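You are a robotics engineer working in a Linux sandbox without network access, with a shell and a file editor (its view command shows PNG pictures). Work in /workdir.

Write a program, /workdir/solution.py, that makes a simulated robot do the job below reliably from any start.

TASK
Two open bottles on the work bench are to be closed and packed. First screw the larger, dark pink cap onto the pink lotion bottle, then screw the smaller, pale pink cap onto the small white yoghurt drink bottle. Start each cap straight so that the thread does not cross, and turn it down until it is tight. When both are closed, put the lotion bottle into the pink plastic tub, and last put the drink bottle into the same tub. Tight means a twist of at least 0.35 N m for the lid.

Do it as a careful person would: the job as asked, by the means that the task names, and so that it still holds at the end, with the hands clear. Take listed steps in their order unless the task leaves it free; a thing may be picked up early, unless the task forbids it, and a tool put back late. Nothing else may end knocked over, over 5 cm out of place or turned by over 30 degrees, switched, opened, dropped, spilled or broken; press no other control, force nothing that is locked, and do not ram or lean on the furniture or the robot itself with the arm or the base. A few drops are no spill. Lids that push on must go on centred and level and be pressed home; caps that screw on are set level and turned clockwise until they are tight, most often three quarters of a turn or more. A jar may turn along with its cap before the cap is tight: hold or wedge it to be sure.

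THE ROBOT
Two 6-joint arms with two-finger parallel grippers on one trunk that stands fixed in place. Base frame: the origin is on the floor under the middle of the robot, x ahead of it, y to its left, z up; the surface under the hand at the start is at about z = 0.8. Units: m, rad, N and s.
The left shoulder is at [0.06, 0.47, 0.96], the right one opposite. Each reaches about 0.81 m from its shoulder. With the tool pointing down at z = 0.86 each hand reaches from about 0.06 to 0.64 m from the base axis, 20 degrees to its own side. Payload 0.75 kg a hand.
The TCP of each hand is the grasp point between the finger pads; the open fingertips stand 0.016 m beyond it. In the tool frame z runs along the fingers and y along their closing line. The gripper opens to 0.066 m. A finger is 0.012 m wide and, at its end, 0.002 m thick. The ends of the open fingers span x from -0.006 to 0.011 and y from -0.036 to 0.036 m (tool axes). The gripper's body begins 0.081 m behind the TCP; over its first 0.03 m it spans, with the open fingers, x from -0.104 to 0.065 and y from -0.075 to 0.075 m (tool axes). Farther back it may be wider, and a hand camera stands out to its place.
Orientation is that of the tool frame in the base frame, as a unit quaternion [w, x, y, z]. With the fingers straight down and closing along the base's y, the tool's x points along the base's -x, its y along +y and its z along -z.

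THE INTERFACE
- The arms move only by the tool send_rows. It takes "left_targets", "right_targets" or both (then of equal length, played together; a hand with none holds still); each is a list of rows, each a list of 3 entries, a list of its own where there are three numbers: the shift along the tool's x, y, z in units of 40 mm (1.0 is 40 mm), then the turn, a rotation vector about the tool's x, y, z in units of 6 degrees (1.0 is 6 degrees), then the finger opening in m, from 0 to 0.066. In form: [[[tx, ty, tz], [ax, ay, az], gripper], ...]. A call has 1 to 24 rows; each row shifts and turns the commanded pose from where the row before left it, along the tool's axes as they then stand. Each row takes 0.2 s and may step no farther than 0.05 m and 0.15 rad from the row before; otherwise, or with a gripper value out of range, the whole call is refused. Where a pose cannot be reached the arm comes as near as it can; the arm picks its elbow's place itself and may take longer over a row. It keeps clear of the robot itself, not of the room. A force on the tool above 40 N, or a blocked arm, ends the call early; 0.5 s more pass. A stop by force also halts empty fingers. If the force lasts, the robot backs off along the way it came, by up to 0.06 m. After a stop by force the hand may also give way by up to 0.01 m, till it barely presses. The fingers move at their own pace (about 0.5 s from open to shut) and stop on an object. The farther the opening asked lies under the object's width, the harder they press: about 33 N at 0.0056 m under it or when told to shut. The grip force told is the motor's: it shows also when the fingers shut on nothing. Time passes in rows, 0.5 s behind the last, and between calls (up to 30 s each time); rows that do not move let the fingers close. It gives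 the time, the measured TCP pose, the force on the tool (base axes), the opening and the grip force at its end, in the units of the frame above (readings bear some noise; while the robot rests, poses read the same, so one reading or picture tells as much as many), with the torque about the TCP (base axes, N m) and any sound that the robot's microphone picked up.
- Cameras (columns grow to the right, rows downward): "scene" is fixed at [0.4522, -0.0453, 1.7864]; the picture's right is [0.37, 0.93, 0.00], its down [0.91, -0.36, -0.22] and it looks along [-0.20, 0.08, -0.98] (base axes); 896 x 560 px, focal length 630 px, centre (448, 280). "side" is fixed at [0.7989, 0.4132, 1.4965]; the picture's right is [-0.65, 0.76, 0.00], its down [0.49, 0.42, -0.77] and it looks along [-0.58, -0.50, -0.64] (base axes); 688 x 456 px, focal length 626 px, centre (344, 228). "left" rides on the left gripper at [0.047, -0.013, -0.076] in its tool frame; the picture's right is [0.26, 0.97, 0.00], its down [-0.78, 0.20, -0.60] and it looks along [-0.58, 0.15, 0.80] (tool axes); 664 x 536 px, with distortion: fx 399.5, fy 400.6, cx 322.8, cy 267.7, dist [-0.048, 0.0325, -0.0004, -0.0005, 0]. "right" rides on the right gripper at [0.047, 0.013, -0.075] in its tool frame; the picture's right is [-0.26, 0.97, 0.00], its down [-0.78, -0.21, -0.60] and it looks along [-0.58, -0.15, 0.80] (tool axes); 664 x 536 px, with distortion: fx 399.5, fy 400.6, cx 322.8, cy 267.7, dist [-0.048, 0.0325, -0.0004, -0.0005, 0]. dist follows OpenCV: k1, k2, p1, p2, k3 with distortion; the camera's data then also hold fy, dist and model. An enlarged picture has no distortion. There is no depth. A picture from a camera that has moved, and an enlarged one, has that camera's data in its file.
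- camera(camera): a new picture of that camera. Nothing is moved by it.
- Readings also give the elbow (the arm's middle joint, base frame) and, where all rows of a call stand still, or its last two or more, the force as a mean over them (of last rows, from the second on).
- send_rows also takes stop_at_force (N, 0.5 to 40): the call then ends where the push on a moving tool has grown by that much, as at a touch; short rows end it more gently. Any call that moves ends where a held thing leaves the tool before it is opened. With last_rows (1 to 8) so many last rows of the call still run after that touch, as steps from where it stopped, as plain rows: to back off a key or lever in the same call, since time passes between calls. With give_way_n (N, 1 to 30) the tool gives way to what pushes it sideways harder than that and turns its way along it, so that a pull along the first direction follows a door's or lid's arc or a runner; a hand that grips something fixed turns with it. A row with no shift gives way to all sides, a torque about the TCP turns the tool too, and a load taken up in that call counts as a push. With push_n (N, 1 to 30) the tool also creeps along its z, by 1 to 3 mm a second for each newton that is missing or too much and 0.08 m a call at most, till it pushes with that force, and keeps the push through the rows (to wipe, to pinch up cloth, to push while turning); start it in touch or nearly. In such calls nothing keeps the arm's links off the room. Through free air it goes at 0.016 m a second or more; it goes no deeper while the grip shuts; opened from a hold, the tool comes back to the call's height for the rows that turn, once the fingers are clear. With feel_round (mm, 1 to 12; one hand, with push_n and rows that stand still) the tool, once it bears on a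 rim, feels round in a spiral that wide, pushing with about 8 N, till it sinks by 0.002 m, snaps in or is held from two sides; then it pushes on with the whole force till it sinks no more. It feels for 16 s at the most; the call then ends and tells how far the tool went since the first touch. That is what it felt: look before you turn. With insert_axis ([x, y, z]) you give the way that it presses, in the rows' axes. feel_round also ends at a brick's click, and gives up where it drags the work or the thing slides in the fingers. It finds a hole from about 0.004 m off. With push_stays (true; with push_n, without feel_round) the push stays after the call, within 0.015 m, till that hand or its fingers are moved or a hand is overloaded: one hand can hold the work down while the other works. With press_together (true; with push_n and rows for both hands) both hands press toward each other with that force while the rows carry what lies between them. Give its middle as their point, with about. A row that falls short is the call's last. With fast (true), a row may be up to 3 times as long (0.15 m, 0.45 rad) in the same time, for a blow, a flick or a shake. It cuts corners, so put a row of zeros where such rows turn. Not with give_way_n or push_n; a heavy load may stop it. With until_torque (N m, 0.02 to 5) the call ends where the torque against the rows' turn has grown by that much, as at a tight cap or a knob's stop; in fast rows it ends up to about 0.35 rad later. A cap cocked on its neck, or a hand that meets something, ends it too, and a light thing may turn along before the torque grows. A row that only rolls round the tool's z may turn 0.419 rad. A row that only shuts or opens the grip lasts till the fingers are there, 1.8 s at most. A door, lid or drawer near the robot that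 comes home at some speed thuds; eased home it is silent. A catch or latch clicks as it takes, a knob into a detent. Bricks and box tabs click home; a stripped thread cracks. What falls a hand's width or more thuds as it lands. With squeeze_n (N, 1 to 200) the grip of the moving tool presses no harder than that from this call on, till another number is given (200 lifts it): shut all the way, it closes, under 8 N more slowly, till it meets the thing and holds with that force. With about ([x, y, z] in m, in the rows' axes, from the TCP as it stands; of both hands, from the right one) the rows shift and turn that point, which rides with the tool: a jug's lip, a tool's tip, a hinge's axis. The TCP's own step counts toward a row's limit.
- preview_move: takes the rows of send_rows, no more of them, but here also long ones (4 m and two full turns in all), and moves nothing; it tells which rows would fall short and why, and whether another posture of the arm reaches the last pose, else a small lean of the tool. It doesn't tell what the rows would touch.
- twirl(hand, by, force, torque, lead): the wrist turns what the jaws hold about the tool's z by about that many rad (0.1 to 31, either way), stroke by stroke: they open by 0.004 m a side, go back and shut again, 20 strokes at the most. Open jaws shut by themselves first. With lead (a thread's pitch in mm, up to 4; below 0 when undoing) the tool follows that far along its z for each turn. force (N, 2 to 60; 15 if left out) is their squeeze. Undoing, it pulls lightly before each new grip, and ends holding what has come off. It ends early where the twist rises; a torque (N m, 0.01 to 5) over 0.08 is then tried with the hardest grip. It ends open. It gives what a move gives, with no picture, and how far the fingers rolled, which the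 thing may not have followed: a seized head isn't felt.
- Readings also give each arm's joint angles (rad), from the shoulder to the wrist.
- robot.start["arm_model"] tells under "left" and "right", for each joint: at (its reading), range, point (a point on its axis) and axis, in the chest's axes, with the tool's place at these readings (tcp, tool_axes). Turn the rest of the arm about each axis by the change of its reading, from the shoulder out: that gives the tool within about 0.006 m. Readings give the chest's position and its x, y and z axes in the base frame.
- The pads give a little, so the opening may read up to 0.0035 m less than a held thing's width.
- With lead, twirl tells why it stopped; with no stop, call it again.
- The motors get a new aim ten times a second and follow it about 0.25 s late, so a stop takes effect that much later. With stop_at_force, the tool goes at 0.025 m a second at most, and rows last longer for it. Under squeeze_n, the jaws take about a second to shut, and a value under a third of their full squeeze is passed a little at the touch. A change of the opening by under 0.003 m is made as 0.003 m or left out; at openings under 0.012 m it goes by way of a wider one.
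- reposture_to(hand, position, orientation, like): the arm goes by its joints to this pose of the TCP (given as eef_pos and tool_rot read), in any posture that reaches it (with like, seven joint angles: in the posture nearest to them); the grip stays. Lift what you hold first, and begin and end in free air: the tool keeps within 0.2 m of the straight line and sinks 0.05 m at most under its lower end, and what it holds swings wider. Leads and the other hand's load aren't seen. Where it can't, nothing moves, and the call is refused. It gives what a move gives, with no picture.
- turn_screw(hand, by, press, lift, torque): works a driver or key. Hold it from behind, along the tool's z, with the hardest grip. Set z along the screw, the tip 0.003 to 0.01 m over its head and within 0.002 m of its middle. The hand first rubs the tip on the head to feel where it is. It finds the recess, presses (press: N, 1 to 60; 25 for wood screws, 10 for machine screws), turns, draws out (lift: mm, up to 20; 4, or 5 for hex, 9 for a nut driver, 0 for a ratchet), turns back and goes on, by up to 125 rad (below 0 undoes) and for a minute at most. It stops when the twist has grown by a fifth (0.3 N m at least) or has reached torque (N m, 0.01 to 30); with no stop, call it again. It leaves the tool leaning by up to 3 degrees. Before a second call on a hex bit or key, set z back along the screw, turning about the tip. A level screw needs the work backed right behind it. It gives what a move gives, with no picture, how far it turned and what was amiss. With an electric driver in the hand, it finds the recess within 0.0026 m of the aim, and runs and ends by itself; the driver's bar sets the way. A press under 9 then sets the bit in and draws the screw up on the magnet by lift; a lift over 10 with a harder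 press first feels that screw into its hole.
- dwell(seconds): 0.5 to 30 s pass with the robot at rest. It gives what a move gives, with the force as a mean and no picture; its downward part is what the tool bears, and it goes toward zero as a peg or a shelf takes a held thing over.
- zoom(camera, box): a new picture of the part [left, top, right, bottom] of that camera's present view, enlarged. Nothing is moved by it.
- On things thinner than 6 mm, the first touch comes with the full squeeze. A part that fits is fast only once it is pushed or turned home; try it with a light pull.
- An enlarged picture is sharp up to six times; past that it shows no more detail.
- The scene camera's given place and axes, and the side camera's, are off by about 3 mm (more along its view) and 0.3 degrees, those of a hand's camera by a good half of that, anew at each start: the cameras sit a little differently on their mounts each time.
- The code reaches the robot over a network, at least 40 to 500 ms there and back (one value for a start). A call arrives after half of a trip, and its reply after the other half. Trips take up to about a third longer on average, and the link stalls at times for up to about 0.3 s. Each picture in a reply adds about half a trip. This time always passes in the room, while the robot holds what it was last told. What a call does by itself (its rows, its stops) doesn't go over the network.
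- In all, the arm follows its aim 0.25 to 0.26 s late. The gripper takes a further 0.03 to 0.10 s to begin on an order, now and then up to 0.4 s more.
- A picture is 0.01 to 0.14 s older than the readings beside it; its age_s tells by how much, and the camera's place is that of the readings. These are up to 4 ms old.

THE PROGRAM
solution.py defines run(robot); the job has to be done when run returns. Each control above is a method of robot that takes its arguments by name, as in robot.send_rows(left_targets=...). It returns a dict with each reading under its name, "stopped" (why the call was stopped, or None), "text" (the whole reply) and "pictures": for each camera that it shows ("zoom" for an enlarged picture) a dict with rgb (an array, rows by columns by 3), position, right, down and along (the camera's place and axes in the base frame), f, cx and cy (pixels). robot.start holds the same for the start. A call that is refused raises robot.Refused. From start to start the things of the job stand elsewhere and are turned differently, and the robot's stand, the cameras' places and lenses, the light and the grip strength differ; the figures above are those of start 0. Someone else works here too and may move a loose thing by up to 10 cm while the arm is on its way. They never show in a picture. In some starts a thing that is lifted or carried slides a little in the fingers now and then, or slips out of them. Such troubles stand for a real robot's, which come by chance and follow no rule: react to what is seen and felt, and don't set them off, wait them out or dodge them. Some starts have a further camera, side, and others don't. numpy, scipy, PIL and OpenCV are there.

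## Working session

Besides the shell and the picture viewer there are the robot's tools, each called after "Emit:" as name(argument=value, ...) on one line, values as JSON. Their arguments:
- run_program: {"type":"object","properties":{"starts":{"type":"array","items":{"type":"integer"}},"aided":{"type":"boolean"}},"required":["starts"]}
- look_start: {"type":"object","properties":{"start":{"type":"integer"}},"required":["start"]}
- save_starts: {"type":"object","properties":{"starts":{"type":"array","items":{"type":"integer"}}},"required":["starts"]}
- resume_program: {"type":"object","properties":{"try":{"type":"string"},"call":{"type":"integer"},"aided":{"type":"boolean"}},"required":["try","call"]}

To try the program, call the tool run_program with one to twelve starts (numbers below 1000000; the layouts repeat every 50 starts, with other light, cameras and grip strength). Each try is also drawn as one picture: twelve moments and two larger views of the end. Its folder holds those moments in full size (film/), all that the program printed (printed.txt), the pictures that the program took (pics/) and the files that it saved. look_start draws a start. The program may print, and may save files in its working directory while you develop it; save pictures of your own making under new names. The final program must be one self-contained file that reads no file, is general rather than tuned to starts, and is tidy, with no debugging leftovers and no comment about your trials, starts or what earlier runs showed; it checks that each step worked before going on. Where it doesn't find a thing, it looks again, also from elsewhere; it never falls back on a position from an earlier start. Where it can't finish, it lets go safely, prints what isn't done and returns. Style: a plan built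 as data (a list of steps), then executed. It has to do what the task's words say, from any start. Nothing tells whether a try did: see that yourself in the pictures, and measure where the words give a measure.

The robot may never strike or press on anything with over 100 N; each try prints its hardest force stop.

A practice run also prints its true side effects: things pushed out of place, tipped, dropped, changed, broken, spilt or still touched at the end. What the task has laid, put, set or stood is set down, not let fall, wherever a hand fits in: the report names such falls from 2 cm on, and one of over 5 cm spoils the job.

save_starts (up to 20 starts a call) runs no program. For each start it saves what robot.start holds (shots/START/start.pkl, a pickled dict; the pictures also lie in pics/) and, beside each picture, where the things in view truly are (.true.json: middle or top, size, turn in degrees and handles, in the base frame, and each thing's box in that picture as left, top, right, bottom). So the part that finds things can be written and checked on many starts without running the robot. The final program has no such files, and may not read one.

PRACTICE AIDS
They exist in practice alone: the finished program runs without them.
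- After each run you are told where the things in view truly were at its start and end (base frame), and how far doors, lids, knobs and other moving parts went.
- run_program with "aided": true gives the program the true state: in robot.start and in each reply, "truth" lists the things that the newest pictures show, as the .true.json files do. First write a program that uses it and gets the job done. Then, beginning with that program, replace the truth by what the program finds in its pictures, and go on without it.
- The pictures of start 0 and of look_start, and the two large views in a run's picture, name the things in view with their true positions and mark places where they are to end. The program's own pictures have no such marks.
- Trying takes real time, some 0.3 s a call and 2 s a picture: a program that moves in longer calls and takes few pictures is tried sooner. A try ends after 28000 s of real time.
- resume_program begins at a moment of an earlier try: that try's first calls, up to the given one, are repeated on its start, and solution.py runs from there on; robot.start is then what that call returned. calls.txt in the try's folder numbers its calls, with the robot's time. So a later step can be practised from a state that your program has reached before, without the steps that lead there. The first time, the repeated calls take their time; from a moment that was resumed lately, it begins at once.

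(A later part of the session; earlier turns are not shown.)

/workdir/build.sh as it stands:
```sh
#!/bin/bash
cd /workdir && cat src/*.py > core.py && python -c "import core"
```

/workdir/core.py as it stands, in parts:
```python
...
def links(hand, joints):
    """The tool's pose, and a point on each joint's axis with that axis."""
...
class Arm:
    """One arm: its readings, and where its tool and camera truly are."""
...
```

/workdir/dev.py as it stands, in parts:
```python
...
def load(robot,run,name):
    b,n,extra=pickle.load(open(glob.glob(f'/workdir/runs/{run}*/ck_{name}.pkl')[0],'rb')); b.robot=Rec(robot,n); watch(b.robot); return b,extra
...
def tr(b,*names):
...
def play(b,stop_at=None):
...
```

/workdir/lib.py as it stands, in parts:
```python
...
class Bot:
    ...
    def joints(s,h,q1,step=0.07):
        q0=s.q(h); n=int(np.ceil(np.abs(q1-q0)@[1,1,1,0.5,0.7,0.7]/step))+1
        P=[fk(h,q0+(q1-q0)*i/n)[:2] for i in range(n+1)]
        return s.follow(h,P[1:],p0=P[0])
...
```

```bash
cd /workdir && cut -c1-200 runs/036*/log.txt
```

```text
=== STEP put the lotion bottle into the tub t 276.5
CHECKPOINT put_the_lotion_bottle_into_the_tub call 222
right [21.  8.  4.] 1.4423216075539347 0.7155849933176751 0.0 0.565
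    223 - [ -2.  17. -25.  nan   1.  nan] [ 1. -1. -1.] r [0.55 0.37 0.07] lot 366,139,800 y13 t0  | yog 376,-58,800 y63 t0 
  224_right lar:0.91/0.89/1.00 lot:0.70/0.99/0.74 
    226 - [ nan  21. -33.  nan  13.  nan] [ 1. -1. -1.] r [0.64 0.42 0.13] lot 366,139,800 y13 t0  | yog 376,-58,800 y63 t0 
  227_right lar:0.88/0.95/1.00 lot:0.99/1.00/0.15 
    228 - [ nan  16. -27.  nan   5.  nan] [ 1. -1. -1.] r [0.66 0.42 0.13] lot 366,139,800 y13 t0  | yog 376,-58,800 y63 t0 
    229 - [nan 19. nan nan nan nan] [ 1. -0. -0.] r [0.66 0.42 0.12] lot 366,139,800 y13 t0  | yog 376,-58,800 y63 t0 
    230 - [nan nan nan nan  8. nan] [ 0. -0.  1.] r [0.66 0.42 0.12] lot 366,139,800 y13 t0  | yog 376,-58,800 y63 t0 
    231 - [nan nan nan nan  9. nan] [-0.  0. -1.] r [0.66 0.42 0.12] lot 366,139,800 y13 t0  | yog 376,-58,800 y63 t0 
    232 - [nan nan nan nan nan nan] [-0.  0.  0.] r [0.66 0.42 0.13] lot 366,139,800 y13 t0  | yog 376,-58,800 y63 t0 
  233_right lar:0.80/0.94/1.00 lot:0.83/1.00/0.27 
    234 - [nan nan nan -3. nan nan] [-0.  0.  0.] r [0.66 0.42 0.12] lot 366,139,800 y13 t0  | yog 376,-58,800 y63 t0 
    235 - [nan nan nan nan nan nan] [-0.  0. -0.] r [0.66 0.42 0.12] lot 366,139,800 y13 t0  | yog 376,-58,800 y63 t0 
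    236 - [nan nan nan nan nan nan] [ 0. -0.  0.] r [0.66 0.42 0.12] lot 366,139,800 y13 t0  | yog 376,-58,800 y63 t0 
    237 - [nan nan nan nan nan -4.] [ 0. -0.  0.] r [0.66 0.42 0.12] lot 366,139,800 y13 t0  | yog 376,-58,800 y63 t0 
    238 - [nan nan nan nan 11. nan] [ 0.  0. -1.] r [0.66 0.42 0.12] lot 366,139,800 y13 t0  | yog 376,-58,800 y63 t0 
  239_right lar:0.80/1.00/1.00 lot:0.73/1.00/0.35 
    240 - [nan nan nan nan  9. nan] [-0.  0.  1.] r [0.66 0.42 0.12] lot 366,139,800 y13 t0  | yog 376,-58,800 y63 t0 
    241 - [nan nan nan nan nan -1.] [-0. -0.  0.] r [0.66 0.42 0.12] lot 366,139,800 y13 t0  | yog 376,-58,800 y63 t0 
    242 - [nan nan nan nan nan nan] [ 0. -0.  0.] r [0.66 0.42 0.12] lot 366,139,800 y13 t0  | yog 376,-58,800 y63 t0 
    243 - [nan nan nan nan  7. nan] [-0.  0. -1.] r [0.66 0.42 0.12] lot 366,139,800 y13 t0  | yog 376,-58,800 y63 t0 
    244 - [nan nan nan nan nan nan] [ 0. -0. -0.] r [0.66 0.42 0.12] lot 366,139,800 y13 t0  | yog 376,-58,800 y63 t0 
  245_right lar:0.81/0.97/1.00 lot:0.77/1.00/0.28 
    246 - [nan nan nan nan nan -3.] [ 0. -0. -0.] r [0.66 0.42 0.12] lot 366,139,800 y13 t0  | yog 376,-58,800 y63 t0 
    247 - [nan nan nan nan nan -7.] [ 0. -0.  0.] r [0.66 0.42 0.12] lot 366,139,800 y13 t0  | yog 376,-58,800 y63 t0 
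    248 - [nan nan nan nan nan nan] [0. 0. 0.] r [0.66 0.42 0.12] lot 366,139,800 y13 t0  | yog 376,-58,800 y63 t0 
    249 - [nan nan nan nan 11. nan] [-0.  0. -1.] r [0.66 0.42 0.12] lot 366,139,800 y13 t0  | yog 376,-58,800 y63 t0 
    250 - [ nan  nan  nan  nan  nan -10.] [-0. -0.  0.] r [0.66 0.42 0.12] lot 366,139,800 y13 t0  | yog 376,-58,800 y63 t0 
  251_right lar:0.83/0.95/1.00 lot:0.81/1.00/0.25 
    252 - [ nan  18. -31.  nan  13.  -7.] [ 1. -1. -1.] r [0.67 0.42 0.13] lot 366,139,800 y13 t0  | yog 376,-58,800 y63 t0 
    253 - [nan 21. nan nan nan nan] [ 1. -0. -0.] r [0.67 0.42 0.12] lot 366,139,800 y13 t0  | yog 376,-58,800 y63 t0 
    254 - [nan nan nan nan 20. -4.] [ 0. -0.  1.] r [0.67 0.42 0.12] lot 366,139,800 y13 t0  | yog 376,-58,800 y63 t0 
    255 - [nan  9. nan nan nan nan] [-1.  0.  0.] r [0.67 0.42 0.12] lot 366,139,800 y13 t0  | yog 376,-58,800 y63 t0 
    256 - [nan nan nan nan 14. -5.] [-0. -0. -1.] r [0.67 0.42 0.13] lot 366,139,800 y13 t0  | yog 376,-58,800 y63 t0 
  257_right lar:0.84/1.00/1.00 lot:0.78/1.00/0.33 
    258 - [nan nan nan nan nan nan] [0. 0. 0.] r [0.67 0.42 0.13] lot 366,139,800 y13 t0  | yog 376,-58,800 y63 t0 
    259 - [nan nan nan -2. nan nan] [0. 0. 0.] r [0.67 0.42 0.12] lot 366,139,800 y13 t0  | yog 376,-58,800 y63 t0 
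    260 - [nan nan nan nan nan nan] [0. 0. 0.] r [0.67 0.41 0.12] lot 366,139,800 y13 t0  | yog 376,-58,800 y63 t0 
    261 - [nan nan nan nan 11. nan] [0. 0. 1.] r [0.67 0.41 0.12] lot 366,139,800 y13 t0  | yog 376,-58,800 y63 t0 
    262 - [nan  9. nan -9. 17. nan] [-1.  0. -1.] r [0.67 0.42 0.12] lot 366,139,800 y13 t0  | yog 376,-58,800 y63 t0 
  263_right lar:0.75/1.00/1.00 lot:0.70/1.00/0.44 
    264 - [nan nan nan nan 12. -1.] [-0. -0.  1.] r [0.67 0.42 0.12] lot 366,139,800 y13 t0  | yog 376,-58,800 y63 t0 
    265 - [nan nan nan nan nan nan] [-0. -0.  0.] r [0.67 0.42 0.12] lot 366,139,800 y13 t0  | yog 376,-58,800 y63 t0 
    266 - [nan nan nan nan 14. nan] [ 0. -0. -1.] r [0.67 0.42 0.12] lot 366,139,800 y13 t0  | yog 376,-58,800 y63 t0 
    267 - [nan nan nan nan nan nan] [0. 0. 0.] r [0.67 0.42 0.12] lot 366,139,800 y13 t0  | yog 376,-58,800 y63 t0 
    268 - [ nan  nan  nan   7.  16. -13.] [-0.  0.  1.] r [0.67 0.42 0.12] lot 366,139,800 y13 t0  | yog 376,-58,800 y63 t0 
  269_right lar:0.76/1.00/1.00 lot:0.71/1.00/0.47 
    270 - [nan nan nan nan 16. nan] [-0. -0. -1.] r [0.67 0.42 0.13] lot 366,139,800 y13 t0  | yog 376,-58,800 y63 t0 
    271 - [nan nan nan nan nan nan] [ 0. -0.  0.] r [0.67 0.42 0.12] lot 366,139,800 y13 t0  | yog 376,-58,800 y63 t0 
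    272 - [nan nan nan nan nan nan] [ 0. -0.  0.] r [0.67 0.42 0.12] lot 366,139,800 y13 t0  | yog 376,-58,800 y63 t0 
    273 - [ nan  nan  nan  nan  18. -11.] [ 0. -0. -1.] r [0.67 0.42 0.13] lot 366,139,800 y13 t0  | yog 376,-58,800 y63 t0 
    274 - [nan nan nan nan 18. nan] [ 0. -0.  1.] r [0.67 0.42 0.12] lot 366,139,800 y13 t0  | yog 376,-58,800 y63 t0 
  275_right lar:0.73/1.00/1.00 lot:0.75/1.00/0.46 
Traceback (most recent call last):
  File "/workdir/dev.py", line 70, in play
    step.action(b,step.closure)
    ~~~~~~~~~~~^^^^^^^^^^^^^^^^
  File "/workdir/core.py", line 1842, in pack
    lift_bottle(bench, closure, arm, lifting_heading(bench, closure, arm, way.lean), way.lean)
    ~~~~~~~~~~~^^^^^^^^^^^^^^^^^^^^^^^^^^^^^^^^^^^^^^^^^^^^^^^^^^^^^^^^^^^^^^^^^^^^^^^^^^^^^^^
  File "/workdir/core.py", line 1580, in lift_bottle
    bench.come_to(arm, near(0, 0), [bottle])
    ~~~~~~~~~~~~~^^^^^^^^^^^^^^^^^^^^^^^^^^^
  File "/workdir/core.py", line 1220, in come_to
    raise Trouble(f"the {arm.hand} hand does not come near enough to its place")
core.Trouble: the right hand does not come near enough to its place
```

```bash
cd /workdir && cat > solution.py <<'E'
import sys; sys.path.insert(0,'/workdir')
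from dev import *
def run(robot):
    sys.stdout=open('log.txt','w',buffering=1); b,_=load(robot,'031','put_the_lotion_bottle_into_the_tub')
    nm=core.Arm.note_move
    def note(a,before,aim):
        nm(a,before,aim)
        tool,p,_=core.links(a.hand,a.joints.read)
        print('   ',b.robot.n,'L' if a.load else '-',((aim-a.aim)*1e3)[[1,2,4]].round(0),'F',round(np.linalg.norm(a.force)),'r',np.array([np.linalg.norm((tool[:3,3]-p[i])[:2]) for i in (1,2,4)]).round(2),tr(b,'lot','yog'))
    core.Arm.note_move=note
    ps=core.planned_stowing
    def planned(b,c): w=ps(b,c); print(w.arm.hand,w.spot*1e3,w.heading,w.lean,w.gap,w.reach); return w
    core.planned_stowing=planned
    play(b)
E
./build.sh
```

```text
(no output)
```

Emit:
resume_program(try="031_start0", call=222, aided=true)

```text
start 0: the program ran to its end; ended at 378 s after 77 calls; force stops 0; side effects: none; picture: runs/037_start0/film.png
truly, at the start (base frame, m): lotion bottle middle [0.367, 0.138, 0.858], turned 14.0 degrees; yoghurt drink middle [0.375, -0.056, 0.851], turned 66.0 degrees; pink strainer tub top [0.534, -0.083, 0.804], turned 171.0 degrees; lid middle [0.3, 0.18, 0.81], turned -90.0 degrees; lid middle [0.3, -0.2, 0.805], turned -90.0 degrees; pink strainer tub middle [0.534, -0.083, 0.876], turned 171.0 degrees; stiff noodle dough bar middle [0.5, 0.31, 0.821], turned -86.0 degrees
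truly, at the end (base frame, m): lotion bottle middle [0.558, -0.078, 0.862], turned 32.0 degrees; yoghurt drink middle [0.499, -0.075, 0.855], turned 90.0 degrees; pink strainer tub top [0.534, -0.083, 0.804], turned 171.0 degrees; takeaway cup middle [0.53, -0.49, 0.848], turned -90.0 degrees; stiff noodle dough bar middle [0.5, 0.31, 0.821], turned -86.0 degrees
truly, parts that move: noodle press crank turns from 0 (shut) to 360 (open) degrees: 0 at the start, 0 to 0 on the way, 0 at the end; cake press lever turns from 0 (shut) to 44 (open) degrees: -0 at the start, -0 to -0 on the way, -0 at the end; cup sealer power switch turns from -10 (shut) to 10 (open) degrees: -10 at the start, -10 to -10 on the way, -10 at the end; cup sealer lever turns from 0 (shut) to 44 (open) degrees: -0 at the start, -0 to -0 on the way, -0 at the end; sesame mill crank turns from 0 (shut) to 360 (open) degrees: -0 at the start, -0 to -0 on the way, -0 at the end; sesame mill drawer slides from 0 (shut) to 74 (open) mm: 0 at the start, 0 to 0 on the way, 0 at the end
```

```bash
cd /workdir && cut -c1-170 runs/037*/log.txt
```

```text
=== STEP put the lotion bottle into the tub t 276.5
CHECKPOINT put_the_lotion_bottle_into_the_tub call 222
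right [21.  8.  4.] 1.4423216075539347 0.7155849933176751 0.0 0.565
    223 - [ 17. -25.   1.] F 23 r [0.55 0.37 0.07] lot 366,139,800 y13 t0  | yog 376,-58,800 y63 t0 
  224_right lar:0.91/0.89/1.00 lot:0.70/0.99/0.74 
    226 - [ 1. -2.  0.] F 23 r [0.64 0.42 0.13] lot 366,139,800 y13 t0  | yog 376,-58,800 y63 t0 
  227_right lar:0.88/0.94/1.00 
    228 - [-6.  0.  2.] F 27 r [0.67 0.42 0.13] lot 366,139,800 y13 t0  | yog 376,-58,800 y63 t0 
    229 - [0. 0. 0.] F 24 r [0.67 0.42 0.13] lot 366,139,800 y13 t0  | yog 376,-58,800 y63 t0 
    230 - [ 0. 11.  0.] F 28 r [0.67 0.42 0.13] lot 366,139,800 y13 t0  | yog 376,-58,800 y63 t0 
  231_right lar:0.80/0.94/1.00 lot:0.85/1.00/0.21 
    232 - [-2.  5. -7.] F 28 r [0.67 0.42 0.13] lot 366,139,800 y13 t0  | yog 376,-58,800 y63 t0 
  233_right lar:0.81/1.00/1.00 lot:0.83/1.00/0.28 
    236 L [ 0.  0. 14.] F 13 r [0.67 0.42 0.13] lot 365,139,800 y13 t1  | yog 376,-58,800 y63 t0 
    237 L [  0. -18.   0.] F 12 r [0.67 0.42 0.12] lot 364,137,802 y13 t1  | yog 376,-58,800 y63 t0 
    238 L [0. 7. 0.] F 14 r [0.68 0.42 0.13] lot 363,141,807 y13 t0  | yog 376,-58,800 y63 t0 
    239 L [-14.   0.  -6.] F 34 r [0.68 0.42 0.13] lot 366,141,810 y13 t1  | yog 376,-58,800 y63 t0 
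  240_right lar:0.85/1.00/0.65 lot:0.87/1.00/0.27  est [  0.1  -0.1 -16.2] t0.0 bt0.5 true [ -1.   1. -16.] ct1 bt1 bz810
    241 L [-5.  0.  0.] F 23 r [0.66 0.46 0.16] lot 367,141,978 y12 t15  | yog 376,-58,800 y63 t0 
    242 L [ 12. -11.   2.] F 12 r [0.53 0.38 0.17] lot 481,-116,1073 y40 t16  | yog 376,-58,800 y63 t0 
    243 L [ 6.  0. -7.] F 23 r [0.6  0.4  0.17] lot 553,-93,982 y32 t16  | yog 376,-58,800 y63 t0 
  244_right lar:0.74/1.00/0.65 lot:0.76/1.00/0.27  est [  0.7   3.9 -15.8] t0.1 bt14.5 true [ -3. -14. -17.] ct16 bt16 bz981
  245_scene sma:0.68/0.98/0.64 tub:1.00/0.98/0.74 lar:0.89/1.00/0.65 lot:0.66/1.00/0.67 dri:0.77/0.89/0.57  est [  0.9   4.2 -15.7] t0.1 bt15.7 true [ -3. -14. -18.] ct16
  246_side sma:1.00/1.00/0.85 tub:0.77/1.00/0.94 lot:0.82/0.86/0.84 dri:0.86/0.92/0.76 lar:0.65/1.00/0.68  est [  0.9   4.3 -15.7] t0.1 bt15.7 true [ -3. -14. -18.] ct16 
    247 L [-4.  0.  0.] F 19 r [0.62 0.4  0.15] lot 557,-83,911 y32 t7  | yog 376,-58,800 y63 t0 
  248_right lar:0.75/1.00/0.64 lot:0.83/0.98/0.26  est [  0.3   1.9 -16.2] t0.2 bt6.9 true [ -1.  -7. -15.] ct7 bt7 bz910
    249 L [-2. 21. -4.] F 6 r [0.63 0.39 0.14] lot 557,-79,855 y32 t2  | yog 376,-58,800 y63 t0 
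  250_right lar:0.68/1.00/0.64 lot:0.81/0.74/0.26  est [  0.1   0.3 -16.3] t0.2 bt1.5 true [  0.  -1. -16.] ct2 bt2 bz855
    251 L [ 5. -2.  0.] F 8 r [0.63 0.39 0.13] lot 557,-78,819 y32 t1  | yog 376,-58,800 y63 t0 
  252_right lar:0.94/1.00/0.27 tub:0.62/1.00/0.13  est [  0.1  -0.1 -16.3] t0.2 bt0.4 true [  0.   0. -16.] ct1 bt1 bz819
    253 L [-2.  9.  2.] F 11 r [0.63 0.38 0.13] lot 558,-79,804 y32 t0  | yog 376,-58,800 y63 t0 
  256_right tub:0.81/0.80/0.15 
    257 - [-10.  -2.   1.] F 10 r [0.62 0.39 0.14] lot 558,-78,804 y32 t0  | yog 376,-58,800 y63 t0 
    259 - [5. 0. 7.] F 17 r [0.27 0.33 0.06] lot 558,-78,804 y32 t0  | yog 376,-58,800 y63 t0 
  260_scene lar:1.00/1.00/1.00 sma:0.85/0.98/0.79 tub:1.00/1.00/0.79 lot:0.02/0.70/0.67 dri:0.79/0.90/0.58 
=== STEP put the drink bottle into the tub t 326.4
CHECKPOINT put_the_drink_bottle_into_the_tub call 260
right [-35.   0.   4.] 1.3738669539246366 0.33161255787892263 0.0 0.565
    261 - [7. 0. 0.] F 9 r [0.39 0.35 0.05] lot 558,-78,804 y32 t0  | yog 376,-58,800 y63 t0 
  262_right sma:1.00/1.00/1.00 dri:0.86/0.96/0.76 tub:0.79/0.99/0.54 lar:0.85/1.00/0.39 
    264 - [  2. -16.   3.] F 18 r [0.5  0.35 0.06] lot 558,-78,804 y32 t0  | yog 376,-58,800 y63 t0 
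  265_right sma:0.87/1.00/1.00 tub:0.48/0.97/0.58 dri:0.75/0.80/0.39 
    266 - [-0.  7. -7.] F 7 r [0.51 0.35 0.06] lot 558,-78,804 y32 t0  | yog 376,-58,800 y63 t0 
    267 - [ 0. -1.  2.] F 19 r [0.51 0.34 0.06] lot 558,-78,804 y32 t0  | yog 376,-58,800 y63 t0 
  268_right sma:0.84/1.00/1.00 tub:0.79/1.00/0.51 dri:0.86/0.84/0.39 
    269 - [ 0. -3.  0.] F 5 r [0.52 0.34 0.06] lot 558,-78,804 y32 t0  | yog 376,-58,800 y63 t0 
  270_right sma:0.83/1.00/1.00 dri:0.89/0.86/0.43 tub:0.78/1.00/0.48 
    273 L [0. 4. 3.] F 12 r [0.52 0.34 0.06] lot 558,-78,804 y32 t0  | yog 376,-56,805 y63 t0 
    274 L [ 0. -0.  0.] F 22 r [0.52 0.34 0.06] lot 558,-78,804 y32 t0  | yog 375,-58,804 y63 t0 
    275 L [-17.  -5.   0.] F 13 r [0.51 0.34 0.06] lot 558,-78,804 y32 t0  | yog 374,-60,806 y63 t1 
    276 L [4. 1. 0.] F 11 r [0.52 0.34 0.06] lot 558,-78,804 y32 t0  | yog 377,-58,810 y63 t0 
  277_right sma:0.78/1.00/0.75 dri:0.91/0.84/0.43 tub:0.69/0.99/0.31  est [-0.   0.1 -6.2] t0.1 bt0.1 true [ 0.  0. -7.] ct0 bt0 bz811
    278 L [0. 0. 2.] F 10 r [0.47 0.42 0.12] lot 558,-78,804 y32 t0  | yog 357,-77,1021 y64 t20 
    279 L [11.  0. -6.] F 7 r [0.5  0.42 0.12] lot 558,-78,804 y32 t0  | yog 377,-56,990 y64 t20 
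    280 L [ 3. -8. 11.] F 31 r [0.53 0.37 0.11] lot 558,-78,804 y32 t0  | yog 467,-108,1012 y91 t15 
    281 L [ 1.  7. -7.] F 18 r [0.56 0.38 0.11] lot 558,-78,804 y32 t0  | yog 493,-91,969 y89 t15 
    282 L [ -6. -21.   9.] F 11 r [0.54 0.36 0.11] lot 558,-78,804 y32 t0  | yog 473,-105,1011 y93 t14 
    283 L [13. 10. -6.] F 10 r [0.56 0.38 0.11] lot 558,-78,804 y32 t0  | yog 494,-88,985 y91 t16 
  284_right sma:0.79/1.00/0.75 dri:0.88/0.58/0.44 tub:1.00/1.00/0.18  est [ 0.3  1.6 -6. ] t0.1 bt15.3 true [ -3. -13.  -9.] ct16 bt16 bz985
  285_scene lar:0.96/1.00/0.69 tub:1.00/1.00/0.56 lot:0.06/0.64/0.36 dri:0.13/1.00/0.36  est [ 0.3  1.6 -6. ] t0.1 bt15.3 true [ -4. -13.  -8.] ct16 bt16 bz983
  286_side tub:0.79/1.00/0.94 dri:0.88/0.75/0.84 lar:0.92/1.00/0.72 sma:0.80/1.00/0.62  est [ 0.4  1.6 -6. ] t0.0 bt15.1 true [ -4. -13.  -8.] ct16 bt16 bz983
    287 L [-4. -1.  0.] F 4 r [0.57 0.36 0.09] lot 558,-78,804 y32 t0  | yog 498,-83,909 y90 t8 
  288_right lar:0.85/1.00/1.00 sma:0.73/0.99/0.75 dri:0.77/0.90/0.44 tub:1.00/1.00/0.19 lot:0.92/0.28/0.12  est [ 0.1  0.8 -6.2] t0.0 bt7.2 true [-2. -7. -6.] ct8 bt8 bz9
    289 L [-6.  0.  3.] F 28 r [0.58 0.35 0.07] lot 558,-78,804 y32 t0  | yog 500,-79,849 y90 t2 
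  290_right lar:0.75/1.00/0.85 sma:0.72/0.84/0.74 dri:0.92/0.28/0.43 lot:0.62/0.36/0.37 tub:1.00/1.00/0.16  est [ 0.   0.2 -6.2] t0.0 bt1.6 true [ 0. -1. -6.] ct2 bt2 bz8
    291 L [-4. 10. -4.] F 4 r [0.59 0.35 0.07] lot 558,-78,804 y32 t0  | yog 503,-78,819 y90 t1 
  292_right sma:0.73/0.71/0.74 lar:0.83/1.00/0.48 lot:0.75/0.44/0.19 dri:0.76/0.18/0.28 tub:0.63/1.00/0.13  est [ 0.1  0.1 -6.2] t0.0 bt0.7 true [-1.  0. -6.] ct1 bt1 bz8
    293 L [ 0.  3. -0.] F 10 r [0.59 0.35 0.07] lot 558,-78,804 y32 t0  | yog 500,-76,807 y90 t1 
  296_right sma:0.78/0.89/0.90 lar:0.78/1.00/0.29 tub:0.94/1.00/0.15 lot:0.89/0.84/0.12 
    297 - [ -1. -10.   7.] F 10 r [0.58 0.36 0.08] lot 558,-78,804 y32 t0  | yog 499,-75,804 y90 t0 
    298 - [-8. 19.  0.] F 17 r [0.27 0.33 0.06] lot 558,-78,804 y32 t0  | yog 499,-75,804 y90 t0 
  299_scene lar:0.94/1.00/1.00 sma:0.74/1.00/1.00 tub:1.00/1.00/0.79 dri:0.39/0.68/0.71 lot:0.04/0.71/0.68 
END lot 558,-78,804 y32 t0  | yog 499,-75,804 y90 t0 
```

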